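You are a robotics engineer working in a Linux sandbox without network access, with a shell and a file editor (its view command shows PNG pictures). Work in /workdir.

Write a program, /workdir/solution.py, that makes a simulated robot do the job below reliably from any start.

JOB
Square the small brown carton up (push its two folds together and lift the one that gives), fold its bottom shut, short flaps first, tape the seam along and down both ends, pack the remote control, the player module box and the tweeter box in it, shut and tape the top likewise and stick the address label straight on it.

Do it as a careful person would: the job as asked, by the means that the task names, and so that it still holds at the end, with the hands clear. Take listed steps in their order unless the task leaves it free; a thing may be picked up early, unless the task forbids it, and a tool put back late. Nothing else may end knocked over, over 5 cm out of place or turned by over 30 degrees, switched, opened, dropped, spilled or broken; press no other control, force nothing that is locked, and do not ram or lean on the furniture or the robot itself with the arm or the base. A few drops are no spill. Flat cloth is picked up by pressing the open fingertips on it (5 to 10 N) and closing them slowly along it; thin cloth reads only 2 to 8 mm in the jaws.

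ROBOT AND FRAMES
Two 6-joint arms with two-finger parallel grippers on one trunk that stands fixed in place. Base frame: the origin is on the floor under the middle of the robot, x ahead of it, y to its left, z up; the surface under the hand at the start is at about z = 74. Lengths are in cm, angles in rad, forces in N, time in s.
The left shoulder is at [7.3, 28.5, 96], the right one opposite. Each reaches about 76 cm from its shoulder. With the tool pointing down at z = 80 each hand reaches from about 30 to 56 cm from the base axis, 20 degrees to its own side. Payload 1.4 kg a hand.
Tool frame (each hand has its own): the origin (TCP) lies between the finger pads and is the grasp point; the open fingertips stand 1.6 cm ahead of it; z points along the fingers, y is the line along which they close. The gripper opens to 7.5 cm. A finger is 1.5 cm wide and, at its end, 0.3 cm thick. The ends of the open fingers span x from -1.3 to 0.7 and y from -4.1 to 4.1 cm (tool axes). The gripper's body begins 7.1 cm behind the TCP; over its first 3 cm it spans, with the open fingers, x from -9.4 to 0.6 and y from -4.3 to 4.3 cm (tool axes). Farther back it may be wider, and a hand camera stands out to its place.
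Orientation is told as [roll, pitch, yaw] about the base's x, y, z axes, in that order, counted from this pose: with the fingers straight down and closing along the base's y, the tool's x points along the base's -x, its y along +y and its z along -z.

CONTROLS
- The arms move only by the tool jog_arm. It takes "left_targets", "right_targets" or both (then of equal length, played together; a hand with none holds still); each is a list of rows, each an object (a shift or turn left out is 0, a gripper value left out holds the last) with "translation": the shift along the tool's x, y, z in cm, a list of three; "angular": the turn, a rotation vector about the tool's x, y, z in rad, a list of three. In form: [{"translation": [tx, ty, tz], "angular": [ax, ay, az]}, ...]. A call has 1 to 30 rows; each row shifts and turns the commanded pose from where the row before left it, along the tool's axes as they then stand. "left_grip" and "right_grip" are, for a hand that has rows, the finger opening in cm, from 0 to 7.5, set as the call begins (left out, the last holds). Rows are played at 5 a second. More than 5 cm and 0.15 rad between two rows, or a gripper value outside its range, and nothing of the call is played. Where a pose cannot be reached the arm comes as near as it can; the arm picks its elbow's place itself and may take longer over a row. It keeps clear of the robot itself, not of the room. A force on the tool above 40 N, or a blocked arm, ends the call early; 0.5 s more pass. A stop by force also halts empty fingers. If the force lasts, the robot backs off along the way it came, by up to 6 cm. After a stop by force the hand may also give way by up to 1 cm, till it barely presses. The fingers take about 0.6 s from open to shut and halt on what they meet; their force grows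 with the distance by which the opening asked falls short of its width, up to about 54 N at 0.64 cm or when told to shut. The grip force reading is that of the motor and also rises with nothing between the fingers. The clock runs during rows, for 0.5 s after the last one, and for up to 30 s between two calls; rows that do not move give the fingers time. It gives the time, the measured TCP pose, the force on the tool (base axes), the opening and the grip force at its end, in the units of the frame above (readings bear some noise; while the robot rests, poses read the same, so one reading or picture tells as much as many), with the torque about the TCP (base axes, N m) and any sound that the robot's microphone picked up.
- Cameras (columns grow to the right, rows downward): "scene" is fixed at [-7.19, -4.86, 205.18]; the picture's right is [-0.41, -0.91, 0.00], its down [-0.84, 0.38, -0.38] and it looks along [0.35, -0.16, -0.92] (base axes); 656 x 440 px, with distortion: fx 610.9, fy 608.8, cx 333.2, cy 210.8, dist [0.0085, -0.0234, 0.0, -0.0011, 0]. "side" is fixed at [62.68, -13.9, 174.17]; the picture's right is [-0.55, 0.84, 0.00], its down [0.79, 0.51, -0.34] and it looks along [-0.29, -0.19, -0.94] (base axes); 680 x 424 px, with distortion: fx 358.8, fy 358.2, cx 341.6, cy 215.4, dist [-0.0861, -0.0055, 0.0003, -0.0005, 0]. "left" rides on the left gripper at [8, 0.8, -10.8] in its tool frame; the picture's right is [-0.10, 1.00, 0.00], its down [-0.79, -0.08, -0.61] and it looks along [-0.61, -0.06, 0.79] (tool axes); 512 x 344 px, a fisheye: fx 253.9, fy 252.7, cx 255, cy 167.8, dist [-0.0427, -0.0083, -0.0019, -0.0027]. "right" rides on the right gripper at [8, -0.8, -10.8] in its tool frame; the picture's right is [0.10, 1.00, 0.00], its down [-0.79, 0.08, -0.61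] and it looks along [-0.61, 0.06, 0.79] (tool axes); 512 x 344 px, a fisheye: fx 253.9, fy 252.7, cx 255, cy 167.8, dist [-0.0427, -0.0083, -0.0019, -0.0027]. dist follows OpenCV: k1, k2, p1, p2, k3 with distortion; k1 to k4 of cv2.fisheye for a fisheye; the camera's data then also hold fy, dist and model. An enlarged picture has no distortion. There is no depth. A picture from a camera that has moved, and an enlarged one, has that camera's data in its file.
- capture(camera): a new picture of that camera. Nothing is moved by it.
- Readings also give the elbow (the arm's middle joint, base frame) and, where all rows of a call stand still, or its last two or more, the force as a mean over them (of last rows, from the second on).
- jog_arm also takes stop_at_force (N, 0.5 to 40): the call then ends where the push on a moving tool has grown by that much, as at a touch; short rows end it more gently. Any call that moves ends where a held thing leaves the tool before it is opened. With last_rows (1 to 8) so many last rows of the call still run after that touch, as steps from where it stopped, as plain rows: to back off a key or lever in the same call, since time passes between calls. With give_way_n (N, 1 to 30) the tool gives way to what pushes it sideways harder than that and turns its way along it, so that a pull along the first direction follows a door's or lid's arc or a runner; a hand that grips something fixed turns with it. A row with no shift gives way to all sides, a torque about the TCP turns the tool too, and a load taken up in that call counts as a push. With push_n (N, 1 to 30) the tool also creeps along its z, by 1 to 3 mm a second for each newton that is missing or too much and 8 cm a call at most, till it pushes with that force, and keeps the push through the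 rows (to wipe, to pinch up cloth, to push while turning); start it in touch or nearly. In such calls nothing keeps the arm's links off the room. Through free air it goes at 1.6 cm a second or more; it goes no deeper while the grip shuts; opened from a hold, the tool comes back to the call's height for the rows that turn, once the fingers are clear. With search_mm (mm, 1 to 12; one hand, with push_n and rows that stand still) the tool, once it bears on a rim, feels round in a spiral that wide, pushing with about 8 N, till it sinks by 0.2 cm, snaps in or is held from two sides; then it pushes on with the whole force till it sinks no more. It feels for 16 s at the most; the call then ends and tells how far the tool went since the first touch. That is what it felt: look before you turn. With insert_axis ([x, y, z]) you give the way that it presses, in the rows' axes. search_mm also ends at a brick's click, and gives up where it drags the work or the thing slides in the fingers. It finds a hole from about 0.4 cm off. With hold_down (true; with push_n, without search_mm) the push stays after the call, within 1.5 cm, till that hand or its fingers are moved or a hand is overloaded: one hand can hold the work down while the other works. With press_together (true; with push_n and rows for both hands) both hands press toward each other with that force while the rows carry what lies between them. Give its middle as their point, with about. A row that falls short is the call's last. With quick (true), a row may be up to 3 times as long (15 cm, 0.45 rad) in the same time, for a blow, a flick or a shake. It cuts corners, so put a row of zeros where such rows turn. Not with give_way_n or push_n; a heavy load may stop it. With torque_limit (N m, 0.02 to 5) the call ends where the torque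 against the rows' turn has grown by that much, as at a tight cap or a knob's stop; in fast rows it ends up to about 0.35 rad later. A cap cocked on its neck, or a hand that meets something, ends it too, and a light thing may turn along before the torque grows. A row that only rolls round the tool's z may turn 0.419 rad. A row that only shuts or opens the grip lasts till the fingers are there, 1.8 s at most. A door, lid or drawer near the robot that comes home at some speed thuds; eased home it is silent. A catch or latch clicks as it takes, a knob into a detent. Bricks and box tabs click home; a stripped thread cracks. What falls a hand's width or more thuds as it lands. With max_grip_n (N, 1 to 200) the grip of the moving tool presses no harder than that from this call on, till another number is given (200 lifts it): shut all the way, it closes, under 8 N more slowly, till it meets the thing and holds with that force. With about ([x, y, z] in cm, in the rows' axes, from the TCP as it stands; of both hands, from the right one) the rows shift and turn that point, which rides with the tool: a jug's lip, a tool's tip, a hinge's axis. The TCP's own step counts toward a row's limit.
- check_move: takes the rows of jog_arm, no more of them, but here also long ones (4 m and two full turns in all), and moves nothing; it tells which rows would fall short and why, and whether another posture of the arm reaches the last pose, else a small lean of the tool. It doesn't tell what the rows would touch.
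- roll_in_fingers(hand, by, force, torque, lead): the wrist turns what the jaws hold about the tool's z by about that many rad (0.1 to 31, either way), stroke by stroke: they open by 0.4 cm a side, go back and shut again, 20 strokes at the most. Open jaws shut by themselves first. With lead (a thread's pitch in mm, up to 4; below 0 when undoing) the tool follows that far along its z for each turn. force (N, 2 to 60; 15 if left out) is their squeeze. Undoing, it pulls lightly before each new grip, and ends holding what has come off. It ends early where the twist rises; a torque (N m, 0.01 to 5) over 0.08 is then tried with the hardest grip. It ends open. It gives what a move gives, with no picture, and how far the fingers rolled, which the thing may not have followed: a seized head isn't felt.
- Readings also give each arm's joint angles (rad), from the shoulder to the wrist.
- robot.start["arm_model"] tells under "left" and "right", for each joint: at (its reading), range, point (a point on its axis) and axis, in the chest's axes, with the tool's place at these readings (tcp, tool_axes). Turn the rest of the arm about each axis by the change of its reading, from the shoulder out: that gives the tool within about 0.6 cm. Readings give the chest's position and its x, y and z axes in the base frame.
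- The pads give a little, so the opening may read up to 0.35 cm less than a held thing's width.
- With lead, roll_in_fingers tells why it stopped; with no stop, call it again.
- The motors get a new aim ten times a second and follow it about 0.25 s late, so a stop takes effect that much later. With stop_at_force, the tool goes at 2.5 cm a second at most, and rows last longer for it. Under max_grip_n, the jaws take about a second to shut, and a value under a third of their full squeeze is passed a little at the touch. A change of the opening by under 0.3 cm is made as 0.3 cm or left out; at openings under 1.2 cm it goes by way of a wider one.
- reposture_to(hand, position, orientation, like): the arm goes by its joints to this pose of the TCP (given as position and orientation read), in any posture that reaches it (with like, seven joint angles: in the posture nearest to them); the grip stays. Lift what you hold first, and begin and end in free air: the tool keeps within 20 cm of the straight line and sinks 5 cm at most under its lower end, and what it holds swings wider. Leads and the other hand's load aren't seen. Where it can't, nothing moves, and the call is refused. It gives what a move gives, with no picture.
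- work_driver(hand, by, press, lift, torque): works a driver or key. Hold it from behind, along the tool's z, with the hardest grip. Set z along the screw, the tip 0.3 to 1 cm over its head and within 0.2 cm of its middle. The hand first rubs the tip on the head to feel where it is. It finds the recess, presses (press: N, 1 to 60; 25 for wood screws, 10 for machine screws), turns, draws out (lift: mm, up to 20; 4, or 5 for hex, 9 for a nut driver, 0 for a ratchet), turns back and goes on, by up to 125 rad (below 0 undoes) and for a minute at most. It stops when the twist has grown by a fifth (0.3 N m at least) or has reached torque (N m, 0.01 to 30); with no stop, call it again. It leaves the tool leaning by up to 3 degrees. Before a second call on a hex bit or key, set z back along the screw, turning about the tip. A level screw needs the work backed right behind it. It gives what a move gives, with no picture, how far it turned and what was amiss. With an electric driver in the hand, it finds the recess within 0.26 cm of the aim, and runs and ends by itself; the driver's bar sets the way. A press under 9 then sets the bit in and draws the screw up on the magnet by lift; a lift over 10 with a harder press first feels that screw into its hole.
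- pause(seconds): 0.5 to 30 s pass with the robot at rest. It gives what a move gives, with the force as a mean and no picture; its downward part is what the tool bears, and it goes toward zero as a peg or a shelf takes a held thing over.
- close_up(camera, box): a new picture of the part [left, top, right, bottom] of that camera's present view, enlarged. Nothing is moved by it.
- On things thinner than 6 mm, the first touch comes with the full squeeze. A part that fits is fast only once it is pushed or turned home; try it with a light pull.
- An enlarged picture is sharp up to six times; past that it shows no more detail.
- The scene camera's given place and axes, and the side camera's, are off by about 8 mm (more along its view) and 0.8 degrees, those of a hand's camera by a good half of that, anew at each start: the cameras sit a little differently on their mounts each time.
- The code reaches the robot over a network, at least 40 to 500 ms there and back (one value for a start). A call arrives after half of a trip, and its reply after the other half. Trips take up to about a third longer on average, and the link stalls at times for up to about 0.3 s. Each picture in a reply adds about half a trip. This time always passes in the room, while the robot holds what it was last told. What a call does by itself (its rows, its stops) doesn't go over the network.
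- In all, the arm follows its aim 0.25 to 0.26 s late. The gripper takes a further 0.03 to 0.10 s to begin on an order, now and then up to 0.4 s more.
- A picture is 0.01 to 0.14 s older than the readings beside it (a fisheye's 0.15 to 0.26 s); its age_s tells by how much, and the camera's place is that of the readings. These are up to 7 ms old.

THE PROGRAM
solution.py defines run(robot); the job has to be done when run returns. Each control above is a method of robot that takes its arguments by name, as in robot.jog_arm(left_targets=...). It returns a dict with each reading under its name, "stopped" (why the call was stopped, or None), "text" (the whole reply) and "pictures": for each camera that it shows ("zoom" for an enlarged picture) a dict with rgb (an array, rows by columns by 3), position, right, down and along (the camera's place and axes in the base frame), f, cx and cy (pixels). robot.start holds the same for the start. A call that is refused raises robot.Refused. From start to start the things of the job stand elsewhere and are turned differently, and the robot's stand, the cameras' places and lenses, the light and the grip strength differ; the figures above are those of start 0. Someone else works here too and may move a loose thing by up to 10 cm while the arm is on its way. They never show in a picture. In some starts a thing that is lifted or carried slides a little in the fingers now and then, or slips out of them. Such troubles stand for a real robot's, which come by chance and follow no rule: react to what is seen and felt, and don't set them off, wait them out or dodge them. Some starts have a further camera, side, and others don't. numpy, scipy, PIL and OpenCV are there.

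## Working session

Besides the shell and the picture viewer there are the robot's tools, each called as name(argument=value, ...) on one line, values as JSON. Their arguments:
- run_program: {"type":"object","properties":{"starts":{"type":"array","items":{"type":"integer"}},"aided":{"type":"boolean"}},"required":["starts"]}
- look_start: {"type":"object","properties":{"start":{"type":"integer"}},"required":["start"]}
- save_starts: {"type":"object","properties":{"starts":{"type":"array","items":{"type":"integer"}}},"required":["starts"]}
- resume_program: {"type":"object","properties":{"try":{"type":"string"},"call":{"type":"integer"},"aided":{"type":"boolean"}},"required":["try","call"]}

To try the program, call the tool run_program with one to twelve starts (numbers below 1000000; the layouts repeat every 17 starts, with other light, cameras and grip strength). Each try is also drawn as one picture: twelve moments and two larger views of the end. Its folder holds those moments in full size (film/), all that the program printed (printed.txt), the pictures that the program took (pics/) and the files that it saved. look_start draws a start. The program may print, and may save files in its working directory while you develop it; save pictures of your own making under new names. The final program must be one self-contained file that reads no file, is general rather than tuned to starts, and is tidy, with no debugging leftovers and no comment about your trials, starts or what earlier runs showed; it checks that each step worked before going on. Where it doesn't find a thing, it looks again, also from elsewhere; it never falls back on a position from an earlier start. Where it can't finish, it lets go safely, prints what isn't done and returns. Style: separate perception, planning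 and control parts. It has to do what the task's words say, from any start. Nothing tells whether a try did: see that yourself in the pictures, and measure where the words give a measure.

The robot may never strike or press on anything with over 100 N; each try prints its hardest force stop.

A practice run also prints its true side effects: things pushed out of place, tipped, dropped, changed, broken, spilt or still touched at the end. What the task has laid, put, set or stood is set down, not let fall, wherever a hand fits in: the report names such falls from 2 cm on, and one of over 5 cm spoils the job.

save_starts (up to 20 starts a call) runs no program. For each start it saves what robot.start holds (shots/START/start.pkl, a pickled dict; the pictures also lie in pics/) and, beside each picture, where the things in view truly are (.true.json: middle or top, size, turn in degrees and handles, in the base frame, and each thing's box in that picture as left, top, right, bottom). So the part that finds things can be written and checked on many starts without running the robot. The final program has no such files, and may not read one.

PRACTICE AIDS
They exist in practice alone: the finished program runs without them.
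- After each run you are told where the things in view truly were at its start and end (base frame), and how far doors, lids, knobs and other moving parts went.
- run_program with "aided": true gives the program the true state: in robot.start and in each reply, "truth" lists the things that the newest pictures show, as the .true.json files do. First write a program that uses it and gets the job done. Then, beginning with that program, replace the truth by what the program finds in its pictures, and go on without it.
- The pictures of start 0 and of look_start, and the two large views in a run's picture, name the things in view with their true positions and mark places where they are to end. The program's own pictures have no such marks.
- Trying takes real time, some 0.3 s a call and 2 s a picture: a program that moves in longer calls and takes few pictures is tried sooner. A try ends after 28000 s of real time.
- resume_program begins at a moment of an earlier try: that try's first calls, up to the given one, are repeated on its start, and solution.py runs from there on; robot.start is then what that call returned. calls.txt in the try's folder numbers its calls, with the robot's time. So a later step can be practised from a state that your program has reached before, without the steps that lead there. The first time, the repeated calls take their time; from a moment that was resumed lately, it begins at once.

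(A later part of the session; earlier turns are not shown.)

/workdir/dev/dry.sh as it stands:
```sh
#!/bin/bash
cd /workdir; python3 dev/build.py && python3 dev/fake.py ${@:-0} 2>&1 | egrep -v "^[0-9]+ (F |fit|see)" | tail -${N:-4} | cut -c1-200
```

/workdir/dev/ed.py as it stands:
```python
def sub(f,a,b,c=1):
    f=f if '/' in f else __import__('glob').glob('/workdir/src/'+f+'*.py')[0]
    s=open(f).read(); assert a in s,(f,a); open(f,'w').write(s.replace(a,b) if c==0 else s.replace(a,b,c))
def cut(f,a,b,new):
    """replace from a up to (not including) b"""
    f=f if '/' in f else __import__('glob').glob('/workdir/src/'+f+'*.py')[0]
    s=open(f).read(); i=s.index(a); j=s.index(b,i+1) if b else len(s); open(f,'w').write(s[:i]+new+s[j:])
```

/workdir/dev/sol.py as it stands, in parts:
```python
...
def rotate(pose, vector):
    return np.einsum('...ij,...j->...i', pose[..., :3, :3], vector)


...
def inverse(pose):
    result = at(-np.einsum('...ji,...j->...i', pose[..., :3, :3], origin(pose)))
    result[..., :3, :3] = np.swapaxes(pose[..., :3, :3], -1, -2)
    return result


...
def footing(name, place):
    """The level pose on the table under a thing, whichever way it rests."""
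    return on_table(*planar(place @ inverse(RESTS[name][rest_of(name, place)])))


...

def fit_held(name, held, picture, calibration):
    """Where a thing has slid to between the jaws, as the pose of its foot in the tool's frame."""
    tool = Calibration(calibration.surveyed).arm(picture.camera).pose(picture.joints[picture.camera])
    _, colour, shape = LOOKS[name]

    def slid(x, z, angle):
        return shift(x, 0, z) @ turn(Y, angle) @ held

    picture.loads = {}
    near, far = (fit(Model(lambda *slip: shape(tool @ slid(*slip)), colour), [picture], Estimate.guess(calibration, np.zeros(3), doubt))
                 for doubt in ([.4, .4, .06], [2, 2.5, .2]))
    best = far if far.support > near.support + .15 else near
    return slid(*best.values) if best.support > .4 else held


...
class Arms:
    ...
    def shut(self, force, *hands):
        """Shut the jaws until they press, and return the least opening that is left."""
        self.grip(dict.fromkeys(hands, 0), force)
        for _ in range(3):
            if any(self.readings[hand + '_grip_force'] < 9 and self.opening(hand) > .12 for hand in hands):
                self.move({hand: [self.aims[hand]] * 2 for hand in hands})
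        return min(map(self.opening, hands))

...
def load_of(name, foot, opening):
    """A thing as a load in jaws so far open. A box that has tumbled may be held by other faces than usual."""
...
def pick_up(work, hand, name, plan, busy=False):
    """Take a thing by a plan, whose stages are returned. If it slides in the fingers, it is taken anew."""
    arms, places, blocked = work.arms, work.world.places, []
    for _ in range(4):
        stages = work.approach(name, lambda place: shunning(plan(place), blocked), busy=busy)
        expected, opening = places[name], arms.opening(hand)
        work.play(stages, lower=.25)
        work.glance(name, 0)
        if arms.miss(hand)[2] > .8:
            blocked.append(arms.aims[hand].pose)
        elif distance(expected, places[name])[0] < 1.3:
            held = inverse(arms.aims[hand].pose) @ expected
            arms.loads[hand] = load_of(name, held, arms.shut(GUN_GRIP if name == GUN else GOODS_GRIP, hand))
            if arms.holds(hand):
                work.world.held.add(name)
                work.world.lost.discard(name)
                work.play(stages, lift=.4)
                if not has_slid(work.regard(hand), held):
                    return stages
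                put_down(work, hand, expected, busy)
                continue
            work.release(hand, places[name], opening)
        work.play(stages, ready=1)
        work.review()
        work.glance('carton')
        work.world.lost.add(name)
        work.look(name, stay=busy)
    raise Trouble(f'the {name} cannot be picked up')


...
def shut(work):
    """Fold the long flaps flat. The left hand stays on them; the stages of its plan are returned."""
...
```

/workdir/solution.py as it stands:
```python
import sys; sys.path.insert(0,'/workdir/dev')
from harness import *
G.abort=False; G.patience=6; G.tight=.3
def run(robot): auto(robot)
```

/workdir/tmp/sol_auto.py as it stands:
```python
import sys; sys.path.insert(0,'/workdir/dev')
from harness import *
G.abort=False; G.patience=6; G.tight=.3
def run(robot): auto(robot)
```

View /workdir/tmp/a.png

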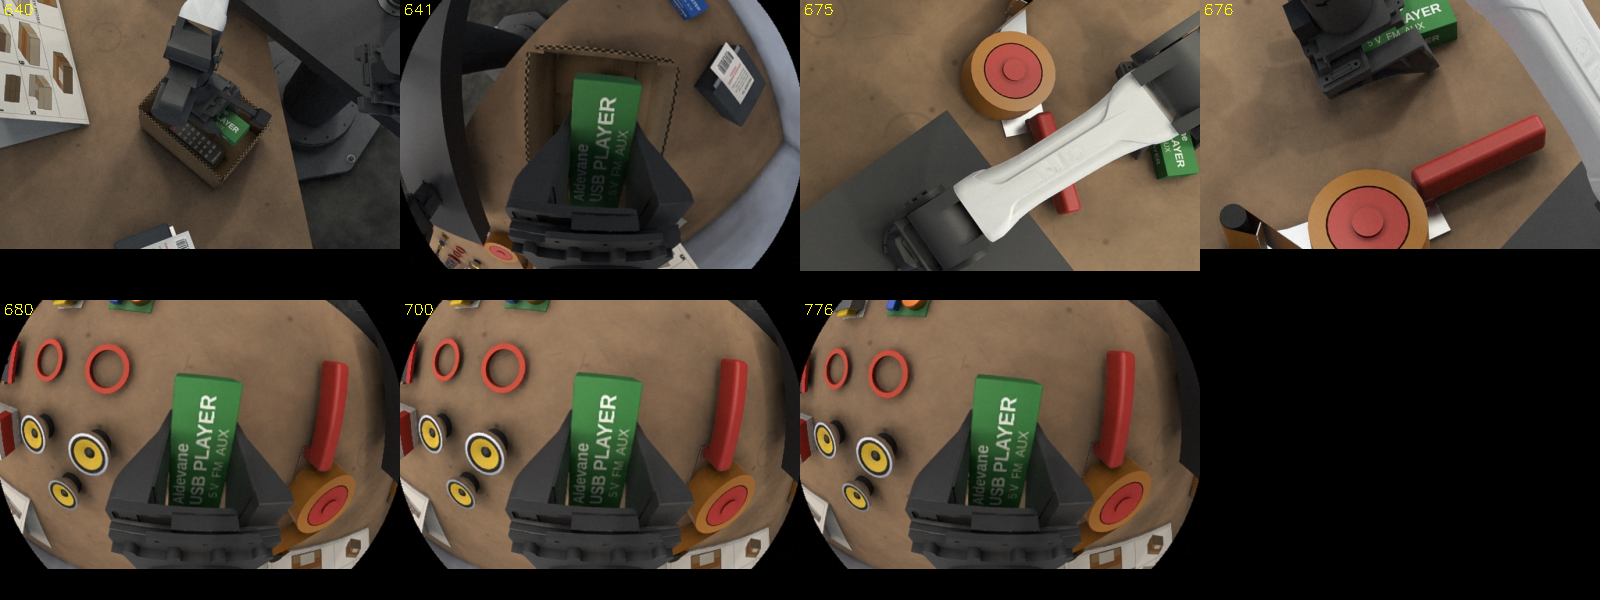

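```bash
cd /workdir && sed -n 262,316p src/b_models.py; grep -n "def holds" -A6 src/e_control.py
```

```text
def symmetries(name):
    """The turns after which a thing can be held just as well."""
    length, width, _ = GOODS[name][0]
    return np.arange(0, 4, 1 if length < width + 1 else 2) * QUARTER


# The label's x runs from its free end onto the feeder.
LABEL, LABEL_Z, LABEL_HOLD = vec(10, 6.2, .04), 7.5, 4.6
FEEDER, FEEDER_AHEAD = vec(11.8, 12, 7.45), 3.25

# The leaflet leans back, toward its y, from its lower edge.
LEAFLET, LEAFLET_LEAN = vec(42, .4, 29), .43


# How a thing can come to rest after a fall, as poses of its foot on the table.
# A box may lie on its side, and the gun may stand on either edge or lie hub down.
HUB_UP, ROLLER_UP, ROLLER_DOWN, HUB_DOWN = range(4)
RESTS = {GUN: shift(z=[2.9, 4.9, 4.7, 2.7]) @ turn(Y, [0, -.37, -.11, -.06]) @ turn(X, [0, -QUARTER, QUARTER, np.pi]) @ inverse(GUN_LYING),
         **{name: shift(0, [0, size[2] / 2], [0, size[1] / 2]) @ turn(X, [0, QUARTER]) for name, (size, _) in GOODS.items()},
         **dict.fromkeys(('label', 'leaflet'), shift([0]))}


def rest_of(name, place):
    return np.argmax(RESTS[name][:, 2, :3] @ place[2, :3])


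def footing(name, place):
    """The level pose on the table under a thing, whichever way it rests."""
    return on_table(*planar(place @ inverse(RESTS[name][rest_of(name, place)])))


def standing(foot, size):
    """A box that stands on a pose."""
    return Boxes(foot @ shift(z=size[2] / 2), size)


def on_table(x, y, yaw):
    return shift(x, y, TABLE_Z) @ turn(Z, yaw)


def planar(pose):
    return pose[0, 3], pose[1, 3], heading(pose)


def bulk(name, foot):
    """The room that a thing takes up on the table."""
    if name == 'leaflet':
        sides = foot @ shift(y=[0, 19.3]) @ turn(X, [-LEAFLET_LEAN, .27])
        return Boxes(sides @ shift(z=LEAFLET[2] / 2), [LEAFLET + 2] * 2) + standing(foot @ shift(y=9.6), vec(42, 18, 1))
    if name == 'label':
        return standing(foot @ shift(FEEDER_AHEAD), FEEDER) + standing(foot @ shift(z=LABEL_Z), LABEL)
    if name == GUN:
        return standing(foot @ shift(6.6), vec(17.5, 12.5, 5.8)) + standing(foot @ shift(-8, HANDLE_Y), vec(15, 2.4, 4.5))
    return standing(foot, GOODS[name][0])
60:    def holds(self, hand):
61-        return hand in self.loads and abs(self.opening(hand) - self.loads[hand].width) < .8
62-
63-    def load_balls(self, hand):
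64-        return self.loads[hand].balls if hand in self.loads else None
65-
66-    def balls(self, hand):
```

```bash
cd /workdir && python3 - <<'E'
import sys; sys.path.insert(0,'dev')
from ed import *
sub('c5','def fit_held(','''def as_felt(name, place, tool, width):
    """A thing's place, in the way of resting that fits its width between the jaws."""
    if name in GOODS:
        for resting in (place, *footing(name, place) @ RESTS[name]):
            if abs(GOODS[name][0][np.argmax(abs(rotate(inverse(resting) @ tool, Y)))] - width) < .8:
                return resting
    return place


def fit_held(''')
sub('g2','''            held = inverse(arms.aims[hand].pose) @ expected
            arms.loads[hand] = load_of(name, held, arms.shut(GUN_GRIP if name == GUN else GOODS_GRIP, hand))
''','''            tool, width = arms.aims[hand].pose, arms.shut(GUN_GRIP if name == GUN else GOODS_GRIP, hand)
            expected = places[name] = as_felt(name, expected, tool, width)
            held = inverse(tool) @ expected
            arms.loads[hand] = load_of(name, held, width)
''')
E
dev/dry.sh 11; cp tmp/sol_auto.py solution.py
```

```text
312 == seal4 t=817 cpu=87
338 == label t=906 cpu=93
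357 == clear t=959 cpu=94
358 == end t=961 cpu=94
```

run_program(starts=[75,92,83,73,76,68,69,71,82,84,74,79], aided=true)

```text
start 75: the program ran to its end; ended at 1371 s after 1013 calls; force stops 0; side effects: none; picture: runs/078_start75/film.png
truly, at the start (base frame, cm): small brown carton middle [23.8, -21.7, 74.2], turned -123.0 degrees; remote control middle [48.5, -17.2, 74.9], turned -143.0 degrees; small brown carton inside top [20.3, -19.4, 81.3], turned -123.0 degrees; player module box middle [49.4, 7.7, 75.4], turned -43.0 degrees; tweeter box middle [33.3, -6.3, 75.8], turned 35.0 degrees; address label middle [52.7, -6.1, 81.5], turned -136.0 degrees; small brown carton left top flap middle [32.2, -23.6, 74.8], turned to 0.0 degrees (shut 90.0, open 0.0); small brown carton front top flap middle [30.9, -26.3, 74.2], turned to 0.0 degrees (shut 90.0, open 0.0); carton leaflet middle [50.6, -45.7, 87.3], turned -127.0 degrees; small brown carton back top flap middle [23.2, -38.0, 75.1], turned to 0.0 degrees (shut 90.0, open 0.0); small brown carton left wall middle [25.5, -19.2, 74.8], turned to 2.0 degrees (shut 90.0, open 0.0); small brown carton left bottom flap middle [18.8, -14.9, 74.8], turned to 0.0 degrees (shut 90.0, open 0.0); small brown carton front bottom flap middle [16.8, -17.2, 74.2], turned to 0.0 degrees (shut 90.0, open 0.0); small brown carton back wall middle [16.2, -33.5, 75.1], turned to 178.0 degrees (shut 90.0, open 0.0); label feeder middle [55.0, -8.5, 77.7], turned -136.0 degrees; small brown carton back bottom flap middle [9.2, -28.9, 75.1], turned to 0.0 degrees (shut 90.0, open 0.0)
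truly, at the end (base frame, cm): small brown carton middle [45.0, -22.8, 79.0], turned -99.0 degrees; address label middle [34.9, -20.7, 84.0], turned 172.0 degrees; small brown carton back top flap middle [34.4, -21.1, 83.8], turned to 90.3 degrees (shut 90.0, open 0.0); small brown carton right top flap middle [36.8, -28.2, 83.4], turned to 90.0 degrees (shut 90.0, open 0.0); small brown carton front top flap middle [41.5, -22.2, 83.8], turned to 90.3 degrees (shut 90.0, open 0.0); small brown carton back wall middle [30.8, -20.6, 79.0], turned to 90.5 degrees (shut 90.0, open 0.0); small brown carton left top flap middle [39.0, -15.2, 83.4], turned to 90.0 degrees (shut 90.0, open 0.0); small brown carton right wall middle [36.3, -31.7, 79.0], turned to 89.5 degrees (shut 90.0, open 0.0); small brown carton left wall middle [39.6, -11.6, 79.0], turned to 89.5 degrees (shut 90.0, open 0.0); carton leaflet middle [50.6, -45.7, 87.3], turned -127.0 degrees; label feeder middle [55.0, -8.4, 77.7], turned -137.0 degrees; red tape gun middle [2.4, -49.5, 76.9], turned -12.0 degrees
truly, parts that move: small brown carton left top flap turns from 90 (shut) to 0 (open) degrees: 0 at the start, 0 to 115.4 on the way, 90 at the end; small brown carton front top flap turns from 90 (shut) to 0 (open) degrees: 0 at the start, -0.4 to 90.4 on the way, 90.3 at the end; small brown carton back top flap turns from 90 (shut) to 0 (open) degrees: 0 at the start, -12 to 90.4 on the way, 90.3 at the end; small brown carton left wall turns from 90 (shut) to 0 (open) degrees: 2 at the start, 2 to 135 on the way, 89.5 at the end; small brown carton left bottom flap turns from 90 (shut) to 0 (open) degrees: 0 at the start, 0 to 128.9 on the way, 89.7 at the end; small brown carton front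 bottom flap turns from 90 (shut) to 0 (open) degrees: 0 at the start, -0.4 to 90.4 on the way, 90 at the end; small brown carton back wall turns from 90 (shut) to 0 (open) degrees: 178 at the start, 45 to 178 on the way, 90.5 at the end; small brown carton back bottom flap turns from 90 (shut) to 0 (open) degrees: 0 at the start, -10.6 to 90.3 on the way, 90 at the end

start 92: the program ran to its end; ended at 2014 s after 1150 calls; force stops 1, the hardest at 40 N; side effects: none; picture: runs/078_start92/film.png
truly, at the start (base frame, cm): small brown carton middle [23.8, -21.7, 74.2], turned -123.0 degrees; remote control middle [48.5, -17.2, 74.9], turned -143.0 degrees; small brown carton inside top [20.3, -19.4, 81.3], turned -123.0 degrees; player module box middle [49.4, 7.7, 75.4], turned -43.0 degrees; tweeter box middle [33.3, -6.3, 75.8], turned 35.0 degrees; address label middle [52.7, -6.1, 81.5], turned -136.0 degrees; small brown carton left top flap middle [32.2, -23.6, 74.8], turned to 0.0 degrees (shut 90.0, open 0.0); small brown carton front top flap middle [30.9, -26.3, 74.2], turned to 0.0 degrees (shut 90.0, open 0.0); carton leaflet middle [50.6, -45.7, 87.3], turned -127.0 degrees; small brown carton left bottom flap middle [18.8, -14.9, 74.8], turned to 0.0 degrees (shut 90.0, open 0.0); small brown carton left wall middle [25.5, -19.2, 74.8], turned to 2.0 degrees (shut 90.0, open 0.0); small brown carton back top flap middle [23.2, -38.0, 75.1], turned to 0.0 degrees (shut 90.0, open 0.0); small brown carton front bottom flap middle [16.8, -17.2, 74.2], turned to 0.0 degrees (shut 90.0, open 0.0); small brown carton back wall middle [16.2, -33.5, 75.1], turned to 178.0 degrees (shut 90.0, open 0.0); label feeder middle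 [55.0, -8.5, 77.7], turned -136.0 degrees; small brown carton back bottom flap middle [9.2, -28.9, 75.1], turned to 0.0 degrees (shut 90.0, open 0.0)
truly, at the end (base frame, cm): small brown carton middle [45.1, -22.7, 79.0], turned -93.0 degrees; address label middle [34.6, -22.0, 84.0], turned 178.0 degrees; small brown carton back top flap middle [34.3, -22.1, 83.8], turned to 90.3 degrees (shut 90.0, open 0.0); small brown carton right top flap middle [37.5, -28.9, 83.4], turned to 90.0 degrees (shut 90.0, open 0.0); small brown carton front top flap middle [41.5, -22.4, 83.8], turned to 90.3 degrees (shut 90.0, open 0.0); small brown carton back wall middle [30.7, -21.9, 79.0], turned to 90.6 degrees (shut 90.0, open 0.0); small brown carton left top flap middle [38.3, -15.7, 83.4], turned to 90.0 degrees (shut 90.0, open 0.0); small brown carton right wall middle [37.3, -32.4, 79.0], turned to 89.4 degrees (shut 90.0, open 0.0); small brown carton left wall middle [38.5, -12.1, 79.0], turned to 89.4 degrees (shut 90.0, open 0.0); carton leaflet middle [50.7, -45.8, 87.3], turned -127.0 degrees; label feeder middle [55.0, -8.5, 77.7], turned -136.0 degrees
truly, parts that move: small brown carton left top flap turns from 90 (shut) to 0 (open) degrees: 0 at the start, -0.5 to 117.9 on the way, 90 at the end; small brown carton front top flap turns from 90 (shut) to 0 (open) degrees: 0 at the start, -2.8 to 90.4 on the way, 90.3 at the end; small brown carton left bottom flap turns from 90 (shut) to 0 (open) degrees: 0 at the start, -6.9 to 130.1 on the way, 89.7 at the end; small brown carton left wall turns from 90 (shut) to 0 (open) degrees: 2 at the start, 2 to 135 on the way, 89.4 at the end; small brown carton back top flap turns from 90 (shut) to 0 (open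) degrees: 0 at the start, -11.8 to 90.4 on the way, 90.3 at the end; small brown carton front bottom flap turns from 90 (shut) to 0 (open) degrees: 0 at the start, -0.7 to 90.4 on the way, 90 at the end; small brown carton back wall turns from 90 (shut) to 0 (open) degrees: 178 at the start, 45 to 178 on the way, 90.6 at the end; small brown carton back bottom flap turns from 90 (shut) to 0 (open) degrees: 0 at the start, -9.8 to 90.4 on the way, 90 at the end

start 83: the program ran to its end; ended at 1446 s after 987 calls; force stops 1, the hardest at 40 N; side effects: none; picture: runs/078_start83/film.png
truly, at the start (base frame, cm): remote control middle [37.1, -13.5, 74.9], turned -136.0 degrees; small brown carton inside top [21.7, -22.8, 81.3], turned -127.0 degrees; player module box middle [29.7, -3.7, 75.4], turned -137.0 degrees; tweeter box middle [42.3, -5.2, 75.8], turned -125.0 degrees; address label middle [49.8, -10.9, 81.5], turned -142.0 degrees; small brown carton back top flap middle [23.3, -41.6, 75.1], turned to 0.0 degrees (shut 90.0, open 0.0); carton leaflet middle [31.6, -58.6, 87.3], turned -139.0 degrees; small brown carton front top flap middle [31.7, -30.4, 74.2], turned to 0.0 degrees (shut 90.0, open 0.0); small brown carton left top flap middle [33.2, -27.8, 74.8], turned to 0.0 degrees (shut 90.0, open 0.0); small brown carton back wall middle [16.6, -36.6, 75.1], turned to 178.0 degrees (shut 90.0, open 0.0); small brown carton left bottom flap middle [20.5, -18.2, 74.8], turned to 0.0 degrees (shut 90.0, open 0.0); small brown carton left wall middle [26.8, -23.0, 74.8], turned to 2.0 degrees (shut 90.0, open 0.0); small brown carton front bottom flap middle [18.3, -20.3, 74.2], turned to 0.0 degrees (shut 90.0,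 open 0.0); small brown carton back bottom flap middle [9.9, -31.5, 75.1], turned to 0.0 degrees (shut 90.0, open 0.0); label feeder middle [51.8, -13.5, 77.7], turned -142.0 degrees; red tape gun middle [-5.7, -52.6, 76.9], turned -11.0 degrees
truly, at the end (base frame, cm): small brown carton middle [41.4, -24.4, 79.0], turned -94.0 degrees; address label middle [30.7, -23.6, 84.0], turned 178.0 degrees; small brown carton back top flap middle [30.6, -23.8, 83.8], turned to 90.3 degrees (shut 90.0, open 0.0); small brown carton right top flap middle [33.7, -30.6, 83.4], turned to 90.0 degrees (shut 90.0, open 0.0); small brown carton back wall middle [27.0, -23.6, 79.0], turned to 90.8 degrees (shut 90.0, open 0.0); small brown carton front top flap middle [37.8, -24.1, 83.8], turned to 90.3 degrees (shut 90.0, open 0.0); small brown carton left top flap middle [34.7, -17.4, 83.4], turned to 90.0 degrees (shut 90.0, open 0.0); small brown carton right wall middle [33.5, -34.1, 79.0], turned to 89.2 degrees (shut 90.0, open 0.0); small brown carton left wall middle [34.9, -13.8, 79.0], turned to 89.2 degrees (shut 90.0, open 0.0); carton leaflet middle [31.6, -58.6, 87.3], turned -139.0 degrees; red tape gun middle [-2.5, -50.2, 76.9], turned 5.0 degrees; label feeder middle [51.8, -13.5, 77.7], turned -142.0 degrees
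truly, parts that move: small brown carton back top flap turns from 90 (shut) to 0 (open) degrees: 0 at the start, -9.6 to 90.4 on the way, 90.3 at the end; small brown carton front top flap turns from 90 (shut) to 0 (open) degrees: 0 at the start, -0.9 to 90.4 on the way, 90.3 at the end; small brown carton left top flap turns from 90 (shut) to 0 (open) degrees: 0 at the start, -0.5 to 121 on the way, 90 at the end; small brown carton back wall turns from 90 (shut) to 0 (open) degrees: 178 at the start, 45 to 178 on the way, 90.8 at the end; small brown carton left bottom flap turns from 90 (shut) to 0 (open) degrees: 0 at the start, 0 to 130.1 on the way, 89.7 at the end; small brown carton left wall turns from 90 (shut) to 0 (open) degrees: 2 at the start, 2 to 135 on the way, 89.2 at the end; small brown carton front bottom flap turns from 90 (shut) to 0 (open) degrees: 0 at the start, 0 to 90.4 on the way, 90 at the end; small brown carton back bottom flap turns from 90 (shut) to 0 (open) degrees: 0 at the start, -9.8 to 90.3 on the way, 90 at the end

start 73: the program ran to its end; ended at 1699 s after 954 calls; force stops 0; side effects: none; picture: runs/078_start73/film.png
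truly, at the start (base frame, cm): small brown carton middle [31.3, -10.7, 74.2], turned -149.0 degrees; remote control middle [47.7, -1.6, 74.9], turned 30.0 degrees; small brown carton inside top [29.1, -7.1, 81.3], turned -149.0 degrees; player module box middle [47.4, 18.5, 75.4], turned -122.0 degrees; tweeter box middle [51.8, 6.8, 75.8], turned -21.0 degrees; address label middle [66.7, 1.8, 81.5], turned -153.0 degrees; small brown carton left wall middle [33.9, -9.1, 74.8], turned to 2.0 degrees (shut 90.0, open 0.0); small brown carton left top flap middle [38.0, -16.0, 74.8], turned to 0.0 degrees (shut 90.0, open 0.0); small brown carton front top flap middle [35.6, -17.8, 74.2], turned to 0.0 degrees (shut 90.0, open 0.0); small brown carton back wall middle [19.3, -17.9, 75.1], turned to 178.0 degrees (shut 90.0, open 0.0); small brown carton back top flap middle [23.7, -25.1, 75.1], turned to 0.0 degrees (shut 90.0, open 0.0); small brown carton left bottom flap middle [29.7, -2.3, 74.8], turned to 0.0 degrees (shut 90.0, open 0.0); small brown carton front bottom flap middle [27.0, -3.5, 74.2], turned to 0.0 degrees (shut 90.0, open 0.0); small brown carton back bottom flap middle [15.0, -10.7, 75.1], turned to 0.0 degrees (shut 90.0, open 0.0); carton leaflet middle [50.0, -35.8, 87.3], turned -128.0 degrees; label feeder middle [68.2, -1.1, 77.7], turned -153.0 degrees
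truly, at the end (base frame, cm): small brown carton middle [44.9, -9.6, 79.0], turned -88.0 degrees; address label middle [33.8, -10.1, 84.0], turned -179.0 degrees; small brown carton back top flap middle [34.1, -10.0, 83.8], turned to 90.3 degrees (shut 90.0, open 0.0); small brown carton right top flap middle [37.9, -16.5, 83.4], turned to 90.0 degrees (shut 90.0, open 0.0); small brown carton front top flap middle [41.4, -9.7, 83.8], turned to 90.3 degrees (shut 90.0, open 0.0); small brown carton back wall middle [30.6, -10.1, 79.0], turned to 90.5 degrees (shut 90.0, open 0.0); small brown carton left top flap middle [37.6, -3.3, 83.4], turned to 90.0 degrees (shut 90.0, open 0.0); small brown carton right wall middle [38.0, -20.1, 79.0], turned to 89.5 degrees (shut 90.0, open 0.0); small brown carton left wall middle [37.5, 0.3, 79.0], turned to 89.5 degrees (shut 90.0, open 0.0); carton leaflet middle [50.0, -35.8, 87.3], turned -128.0 degrees
truly, parts that move: small brown carton left wall turns from 90 (shut) to 0 (open) degrees: 2 at the start, 2 to 135 on the way, 89.5 at the end; small brown carton left top flap turns from 90 (shut) to 0 (open) degrees: 0 at the start, 0 to 116.8 on the way, 90 at the end; small brown carton front top flap turns from 90 (shut) to 0 (open) degrees: 0 at the start, -0.3 to 90.4 on the way, 90.3 at the end; small brown carton back wall turns from 90 (shut) to 0 (open) degrees: 178 at the start, 45 to 178 on the way, 90.5 at the end; small brown carton back top flap turns from 90 (shut) to 0 (open) degrees: 0 at the start, -12.5 to 90.3 on the way, 90.3 at the end; small brown carton left bottom flap turns from 90 (shut) to 0 (open) degrees: 0 at the start, 0 to 125.9 on the way, 89.7 at the end; small brown carton front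 bottom flap turns from 90 (shut) to 0 (open) degrees: 0 at the start, -0.2 to 90.3 on the way, 90 at the end; small brown carton back bottom flap turns from 90 (shut) to 0 (open) degrees: 0 at the start, -10.3 to 90.4 on the way, 90 at the end

start 76: the program ran to its end; ended at 1659 s after 1119 calls; force stops 0; side effects: none; picture: runs/078_start76/film.png
truly, at the start (base frame, cm): remote control middle [42.3, 6.7, 74.9], turned 12.0 degrees; small brown carton inside top [33.4, -24.7, 81.3], turned -150.0 degrees; player module box middle [31.7, -5.5, 75.4], turned -50.0 degrees; tweeter box middle [48.3, -6.5, 75.8], turned -124.0 degrees; address label middle [56.2, -11.2, 81.5], turned -117.0 degrees; small brown carton left wall middle [38.1, -26.9, 74.8], turned to 2.0 degrees (shut 90.0, open 0.0); small brown carton left bottom flap middle [34.1, -19.9, 74.8], turned to 0.0 degrees (shut 90.0, open 0.0); small brown carton front bottom flap middle [31.3, -21.1, 74.2], turned to 0.0 degrees (shut 90.0, open 0.0); small brown carton back wall middle [23.3, -35.3, 75.1], turned to 178.0 degrees (shut 90.0, open 0.0); small brown carton left top flap middle [42.0, -33.8, 74.8], turned to 0.0 degrees (shut 90.0, open 0.0); small brown carton back bottom flap middle [19.2, -28.0, 75.1], turned to 0.0 degrees (shut 90.0, open 0.0); small brown carton front top flap middle [39.6, -35.7, 74.2], turned to 0.0 degrees (shut 90.0, open 0.0); small brown carton back top flap middle [27.5, -42.6, 75.1], turned to 0.0 degrees (shut 90.0, open 0.0); small brown carton right bottom flap middle [16.7, -29.9, 74.4], turned to -0.0 degrees (shut 90.0, open 0.0); small brown carton right top flap middle [24.7, -43.7, 74.4], turned to -0.0 degrees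 (shut 90.0, open 0.0); carton leaflet middle [43.5, -59.0, 87.3], turned -128.0 degrees
truly, at the end (base frame, cm): small brown carton middle [42.5, -15.0, 79.0], turned -87.0 degrees; address label middle [32.5, -15.0, 84.0], turned -176.0 degrees; small brown carton back top flap middle [31.8, -15.7, 83.8], turned to 90.3 degrees (shut 90.0, open 0.0); small brown carton right top flap middle [35.6, -22.1, 83.4], turned to 90.0 degrees (shut 90.0, open 0.0); small brown carton front top flap middle [39.0, -15.2, 83.8], turned to 90.3 degrees (shut 90.0, open 0.0); small brown carton back wall middle [28.2, -15.9, 79.0], turned to 90.7 degrees (shut 90.0, open 0.0); small brown carton left top flap middle [35.1, -8.8, 83.4], turned to 90.0 degrees (shut 90.0, open 0.0); small brown carton right wall middle [35.8, -25.6, 79.0], turned to 89.3 degrees (shut 90.0, open 0.0); small brown carton left wall middle [34.9, -5.3, 79.0], turned to 89.3 degrees (shut 90.0, open 0.0); label feeder middle [59.1, -12.7, 77.7], turned -117.0 degrees
truly, parts that move: small brown carton left wall turns from 90 (shut) to 0 (open) degrees: 2 at the start, 2 to 135 on the way, 89.3 at the end; small brown carton left bottom flap turns from 90 (shut) to 0 (open) degrees: 0 at the start, -1.2 to 128.1 on the way, 89.7 at the end; small brown carton front bottom flap turns from 90 (shut) to 0 (open) degrees: 0 at the start, -1.5 to 90.4 on the way, 90 at the end; small brown carton back wall turns from 90 (shut) to 0 (open) degrees: 178 at the start, 45 to 178 on the way, 90.7 at the end; small brown carton left top flap turns from 90 (shut) to 0 (open) degrees: 0 at the start, -0.6 to 107.2 on the way, 90 at the end; small brown carton back bottom flap turns from 90 (shut) to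 0 (open) degrees: 0 at the start, -11.5 to 90.4 on the way, 90 at the end; small brown carton front top flap turns from 90 (shut) to 0 (open) degrees: 0 at the start, 0 to 90.4 on the way, 90.3 at the end; small brown carton back top flap turns from 90 (shut) to 0 (open) degrees: 0 at the start, -11.7 to 90.4 on the way, 90.3 at the end

start 68: the program ran to its end; ended at 1418 s after 965 calls; force stops 0; side effects: none; picture: runs/078_start68/film.png
truly, at the start (base frame, cm): remote control middle [52.7, -26.6, 74.9], turned 166.0 degrees; small brown carton inside top [25.0, -18.8, 81.3], turned -108.0 degrees; player module box middle [52.0, -10.0, 75.4], turned 14.0 degrees; tweeter box middle [40.9, -7.2, 75.8], turned -176.0 degrees; address label middle [69.0, -8.2, 81.5], turned -141.0 degrees; small brown carton back wall middle [24.6, -33.4, 75.1], turned to 178.0 degrees (shut 90.0, open 0.0); small brown carton left wall middle [29.9, -17.2, 74.8], turned to 2.0 degrees (shut 90.0, open 0.0); small brown carton front top flap middle [36.9, -22.7, 74.2], turned to 0.0 degrees (shut 90.0, open 0.0); small brown carton left top flap middle [37.5, -19.7, 74.8], turned to 0.0 degrees (shut 90.0, open 0.0); small brown carton back top flap middle [32.6, -36.0, 75.1], turned to 0.0 degrees (shut 90.0, open 0.0); small brown carton right wall middle [23.7, -36.2, 74.4], turned to 2.0 degrees (shut 90.0, open 0.0); small brown carton front bottom flap middle [21.0, -17.5, 74.2], turned to 0.0 degrees (shut 90.0, open 0.0); small brown carton right top flap middle [31.3, -38.7, 74.4], turned to -0.0 degrees (shut 90.0, open 0.0); small brown carton left bottom flap middle [22.3, -14.7, 74.8], turned to 0.0 degrees (shut 90.0, open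 0.0); small brown carton back bottom flap middle [16.6, -30.7, 75.1], turned to 0.0 degrees (shut 90.0, open 0.0); small brown carton right bottom flap middle [16.1, -33.7, 74.4], turned to -0.0 degrees (shut 90.0, open 0.0)
truly, at the end (base frame, cm): small brown carton middle [46.7, -18.5, 79.0], turned -97.0 degrees; address label middle [42.9, -17.5, 84.0], turned 173.0 degrees; small brown carton back top flap middle [36.0, -17.1, 83.8], turned to 90.3 degrees (shut 90.0, open 0.0); small brown carton right top flap middle [38.8, -24.2, 83.4], turned to 90.0 degrees (shut 90.0, open 0.0); small brown carton front top flap middle [43.2, -18.0, 83.8], turned to 90.3 degrees (shut 90.0, open 0.0); small brown carton back wall middle [32.5, -16.7, 79.0], turned to 90.0 degrees (shut 90.0, open 0.0); small brown carton left top flap middle [40.4, -11.0, 83.4], turned to 90.0 degrees (shut 90.0, open 0.0); small brown carton right wall middle [38.3, -27.7, 79.0], turned to 90.0 degrees (shut 90.0, open 0.0); small brown carton left wall middle [40.9, -7.5, 79.0], turned to 90.0 degrees (shut 90.0, open 0.0); red tape gun middle [14.8, -53.2, 76.9], turned -16.0 degrees; carton leaflet middle [56.1, -52.1, 87.3], turned -128.0 degrees
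truly, parts that move: small brown carton back wall turns from 90 (shut) to 0 (open) degrees: 178 at the start, 45 to 178 on the way, 90 at the end; small brown carton left wall turns from 90 (shut) to 0 (open) degrees: 2 at the start, 2 to 135 on the way, 90 at the end; small brown carton front top flap turns from 90 (shut) to 0 (open) degrees: 0 at the start, -1.1 to 90.3 on the way, 90.3 at the end; small brown carton left top flap turns from 90 (shut) to 0 (open) degrees: 0 at the start, 0 to 115.6 on the way, 90 at the end; small brown carton back top flap turns from 90 (shut) to 0 (open) degrees: 0 at the start, -10.7 to 90.3 on the way, 90.3 at the end; small brown carton right wall turns from 90 (shut) to 0 (open) degrees: 2 at the start, 2 to 135 on the way, 90 at the end; small brown carton front bottom flap turns from 90 (shut) to 0 (open) degrees: 0 at the start, -0.7 to 90.3 on the way, 90 at the end; small brown carton right top flap turns from 90 (shut) to 0 (open) degrees: -0 at the start, -0.1 to 115.4 on the way, 90 at the end

start 69: the program ran to its end; ended at 1207 s after 923 calls; force stops 0; side effects: none; picture: runs/078_start69/film.png
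truly, at the start (base frame, cm): remote control middle [50.0, -16.0, 74.9], turned -176.0 degrees; small brown carton inside top [29.7, -10.9, 81.3], turned -137.0 degrees; player module box middle [51.9, 10.0, 75.4], turned -178.0 degrees; tweeter box middle [55.0, -4.6, 75.8], turned 89.0 degrees; address label middle [65.9, -10.6, 81.5], turned -131.0 degrees; small brown carton left bottom flap middle [29.4, -6.1, 74.8], turned to 0.0 degrees (shut 90.0, open 0.0); small brown carton front bottom flap middle [26.9, -7.8, 74.2], turned to 0.0 degrees (shut 90.0, open 0.0); small brown carton back top flap middle [28.1, -29.6, 75.1], turned to 0.0 degrees (shut 90.0, open 0.0); small brown carton back wall middle [22.4, -23.5, 75.1], turned to 178.0 degrees (shut 90.0, open 0.0); small brown carton left wall middle [34.8, -11.9, 74.8], turned to 2.0 degrees (shut 90.0, open 0.0); small brown carton front top flap middle [38.3, -20.1, 74.2], turned to 0.0 degrees (shut 90.0, open 0.0); small brown carton left top flap middle [40.3, -17.7, 74.8], turned to 0.0 degrees (shut 90.0, open 0.0); small brown carton back bottom flap middle [16.7, -17.4, 75.1], turned to 0.0 degrees (shut 90.0, open 0.0); carton leaflet middle [52.9, -49.6, 87.3], turned -133.0 degrees
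truly, at the end (base frame, cm): small brown carton middle [47.0, -14.1, 79.0], turned -93.0 degrees; address label middle [36.9, -13.4, 84.0], turned 179.0 degrees; small brown carton back top flap middle [36.2, -13.5, 83.8], turned to 90.3 degrees (shut 90.0, open 0.0); small brown carton right top flap middle [39.4, -20.3, 83.4], turned to 90.0 degrees (shut 90.0, open 0.0); small brown carton front top flap middle [43.4, -13.9, 83.8], turned to 90.3 degrees (shut 90.0, open 0.0); small brown carton back wall middle [32.6, -13.3, 79.0], turned to 90.3 degrees (shut 90.0, open 0.0); small brown carton left top flap middle [40.2, -7.1, 83.4], turned to 90.0 degrees (shut 90.0, open 0.0); small brown carton right wall middle [39.2, -23.9, 79.0], turned to 89.7 degrees (shut 90.0, open 0.0); small brown carton back bottom flap middle [36.2, -13.5, 74.2], turned to 90.0 degrees (shut 90.0, open 0.0); small brown carton left wall middle [40.4, -3.6, 79.0], turned to 89.7 degrees (shut 90.0, open 0.0); carton leaflet middle [52.9, -49.6, 87.3], turned -133.0 degrees
truly, parts that move: small brown carton left bottom flap turns from 90 (shut) to 0 (open) degrees: 0 at the start, 0 to 130.1 on the way, 89.7 at the end; small brown carton front bottom flap turns from 90 (shut) to 0 (open) degrees: 0 at the start, -1.7 to 90.4 on the way, 90 at the end; small brown carton back top flap turns from 90 (shut) to 0 (open) degrees: 0 at the start, -11.1 to 90.4 on the way, 90.3 at the end; small brown carton back wall turns from 90 (shut) to 0 (open) degrees: 178 at the start, 45 to 178 on the way, 90.3 at the end; small brown carton left wall turns from 90 (shut) to 0 (open) degrees: 2 at the start, 2 to 135 on the way, 89.7 at the end; small brown carton front top flap turns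 from 90 (shut) to 0 (open) degrees: 0 at the start, -0.7 to 90.4 on the way, 90.3 at the end; small brown carton left top flap turns from 90 (shut) to 0 (open) degrees: 0 at the start, 0 to 118.2 on the way, 90 at the end; small brown carton back bottom flap turns from 90 (shut) to 0 (open) degrees: 0 at the start, -11 to 90.4 on the way, 90 at the end

start 71: the program ran to its end; ended at 1287 s after 966 calls; force stops 0; side effects: none; picture: runs/078_start71/film.png
truly, at the start (base frame, cm): small brown carton middle [31.3, -29.7, 74.2], turned -128.0 degrees; remote control middle [50.2, -2.2, 74.9], turned 154.0 degrees; small brown carton inside top [28.0, -27.2, 81.3], turned -128.0 degrees; player module box middle [51.5, -24.2, 75.4], turned -39.0 degrees; tweeter box middle [37.8, -10.9, 75.8], turned -35.0 degrees; address label middle [62.4, -16.9, 81.5], turned -120.0 degrees; small brown carton back top flap middle [29.4, -45.9, 75.1], turned to 0.0 degrees (shut 90.0, open 0.0); small brown carton back wall middle [22.8, -40.8, 75.1], turned to 178.0 degrees (shut 90.0, open 0.0); small brown carton front top flap middle [37.9, -34.8, 74.2], turned to 0.0 degrees (shut 90.0, open 0.0); small brown carton left top flap middle [39.5, -32.2, 74.8], turned to 0.0 degrees (shut 90.0, open 0.0); small brown carton left wall middle [33.1, -27.3, 74.8], turned to 2.0 degrees (shut 90.0, open 0.0); small brown carton left bottom flap middle [26.8, -22.5, 74.8], turned to 0.0 degrees (shut 90.0, open 0.0); small brown carton back bottom flap middle [16.1, -35.7, 75.1], turned to 0.0 degrees (shut 90.0, open 0.0); small brown carton front bottom flap middle [24.6, -24.6, 74.2], turned to 0.0 degrees (shut 90.0, open 0.0); carton leaflet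 middle [55.5, -58.3, 87.3], turned -134.0 degrees; red tape gun middle [12.0, -69.8, 76.9], turned -50.0 degrees
truly, at the end (base frame, cm): small brown carton middle [47.0, -18.4, 79.0], turned -95.0 degrees; address label middle [36.2, -17.4, 84.0], turned 177.0 degrees; small brown carton back top flap middle [36.2, -17.7, 83.8], turned to 90.3 degrees (shut 90.0, open 0.0); small brown carton right top flap middle [39.2, -24.5, 83.4], turned to 90.0 degrees (shut 90.0, open 0.0); small brown carton front top flap middle [43.4, -18.1, 83.8], turned to 90.3 degrees (shut 90.0, open 0.0); small brown carton back wall middle [32.6, -17.4, 79.0], turned to 90.7 degrees (shut 90.0, open 0.0); small brown carton left top flap middle [40.4, -11.3, 83.4], turned to 90.0 degrees (shut 90.0, open 0.0); small brown carton right wall middle [39.0, -28.0, 79.0], turned to 89.3 degrees (shut 90.0, open 0.0); small brown carton left wall middle [40.6, -7.7, 79.0], turned to 89.3 degrees (shut 90.0, open 0.0); label feeder middle [65.2, -18.5, 77.7], turned -120.0 degrees
truly, parts that move: small brown carton back top flap turns from 90 (shut) to 0 (open) degrees: 0 at the start, -11.6 to 90.3 on the way, 90.3 at the end; small brown carton back wall turns from 90 (shut) to 0 (open) degrees: 178 at the start, 45 to 178 on the way, 90.7 at the end; small brown carton front top flap turns from 90 (shut) to 0 (open) degrees: 0 at the start, 0 to 90.3 on the way, 90.3 at the end; small brown carton left top flap turns from 90 (shut) to 0 (open) degrees: 0 at the start, 0 to 118.3 on the way, 90 at the end; small brown carton left wall turns from 90 (shut) to 0 (open) degrees: 2 at the start, 2 to 135 on the way, 89.3 at the end; small brown carton left bottom flap turns from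 90 (shut) to 0 (open) degrees: 0 at the start, 0 to 126.1 on the way, 89.7 at the end; small brown carton back bottom flap turns from 90 (shut) to 0 (open) degrees: 0 at the start, -11 to 90.4 on the way, 90 at the end; small brown carton front bottom flap turns from 90 (shut) to 0 (open) degrees: 0 at the start, -1 to 90.3 on the way, 90 at the end

start 82: the program ran to its end; ended at 1617 s after 967 calls; force stops 0; side effects: none; picture: runs/078_start82/film.png
truly, at the start (base frame, cm): remote control middle [44.6, -6.1, 74.9], turned 78.0 degrees; small brown carton inside top [34.0, -22.9, 81.3], turned -165.0 degrees; player module box middle [53.2, 7.0, 75.4], turned 43.0 degrees; tweeter box middle [56.1, -20.3, 75.8], turned 43.0 degrees; address label middle [67.5, -22.4, 81.5], turned -108.0 degrees; small brown carton back wall middle [21.6, -30.6, 75.1], turned to 178.0 degrees (shut 90.0, open 0.0); small brown carton back bottom flap middle [19.4, -22.5, 75.1], turned to 0.0 degrees (shut 90.0, open 0.0); small brown carton right wall middle [18.7, -31.4, 74.4], turned to 2.0 degrees (shut 90.0, open 0.0); small brown carton back top flap middle [23.8, -38.7, 75.1], turned to 0.0 degrees (shut 90.0, open 0.0); small brown carton left wall middle [38.0, -26.1, 74.8], turned to 2.0 degrees (shut 90.0, open 0.0); small brown carton front bottom flap middle [32.9, -18.8, 74.2], turned to 0.0 degrees (shut 90.0, open 0.0); small brown carton right bottom flap middle [16.6, -23.7, 74.4], turned to -0.0 degrees (shut 90.0, open 0.0); small brown carton right top flap middle [20.8, -39.1, 74.4], turned to -0.0 degrees (shut 90.0, open 0.0); small brown carton front top flap middle [37.3, -35.0, 74.2], turned to 0.0 degrees (shut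 90.0, open 0.0); small brown carton left bottom flap middle [35.9, -18.4, 74.8], turned to 0.0 degrees (shut 90.0, open 0.0); small brown carton left top flap middle [40.1, -33.8, 74.8], turned to 0.0 degrees (shut 90.0, open 0.0)
truly, at the end (base frame, cm): small brown carton middle [38.8, -23.8, 79.0], turned -101.0 degrees; address label middle [34.7, -23.6, 84.0], turned -12.0 degrees; small brown carton back top flap middle [28.2, -21.8, 83.8], turned to 90.3 degrees (shut 90.0, open 0.0); small brown carton right top flap middle [30.4, -28.9, 83.4], turned to 90.0 degrees (shut 90.0, open 0.0); small brown carton left top flap middle [33.0, -15.9, 83.4], turned to 90.0 degrees (shut 90.0, open 0.0); small brown carton front top flap middle [35.3, -23.1, 83.8], turned to 90.3 degrees (shut 90.0, open 0.0); small brown carton back wall middle [24.7, -21.1, 79.0], turned to 90.5 degrees (shut 90.0, open 0.0); small brown carton right wall middle [29.7, -32.4, 79.0], turned to 89.5 degrees (shut 90.0, open 0.0); small brown carton left wall middle [33.7, -12.4, 79.0], turned to 89.5 degrees (shut 90.0, open 0.0); small brown carton back bottom flap middle [28.2, -21.8, 74.2], turned to 90.0 degrees (shut 90.0, open 0.0); small brown carton front bottom flap middle [35.3, -23.1, 74.2], turned to 90.0 degrees (shut 90.0, open 0.0)
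truly, parts that move: small brown carton back wall turns from 90 (shut) to 0 (open) degrees: 178 at the start, 45 to 178 on the way, 90.5 at the end; small brown carton back bottom flap turns from 90 (shut) to 0 (open) degrees: 0 at the start, -10.7 to 90.4 on the way, 90 at the end; small brown carton right wall turns from 90 (shut) to 0 (open) degrees: 2 at the start, 2 to 135 on the way, 89.5 at the end; small brown carton back top flap turns from 90 (shut) to 0 (open) degrees: 0 at the start, -11.2 to 90.4 on the way, 90.3 at the end; small brown carton left wall turns from 90 (shut) to 0 (open) degrees: 2 at the start, 2 to 135 on the way, 89.5 at the end; small brown carton front bottom flap turns from 90 (shut) to 0 (open) degrees: 0 at the start, -1.6 to 90.4 on the way, 90 at the end; small brown carton right bottom flap turns from 90 (shut) to 0 (open) degrees: -0 at the start, -0 to 121.1 on the way, 89.7 at the end; small brown carton right top flap turns from 90 (shut) to 0 (open) degrees: -0 at the start, -0.1 to 107 on the way, 90 at the end

start 84: the program ran to its end; ended at 1423 s after 942 calls; force stops 0; side effects: none; picture: runs/078_start84/film.png
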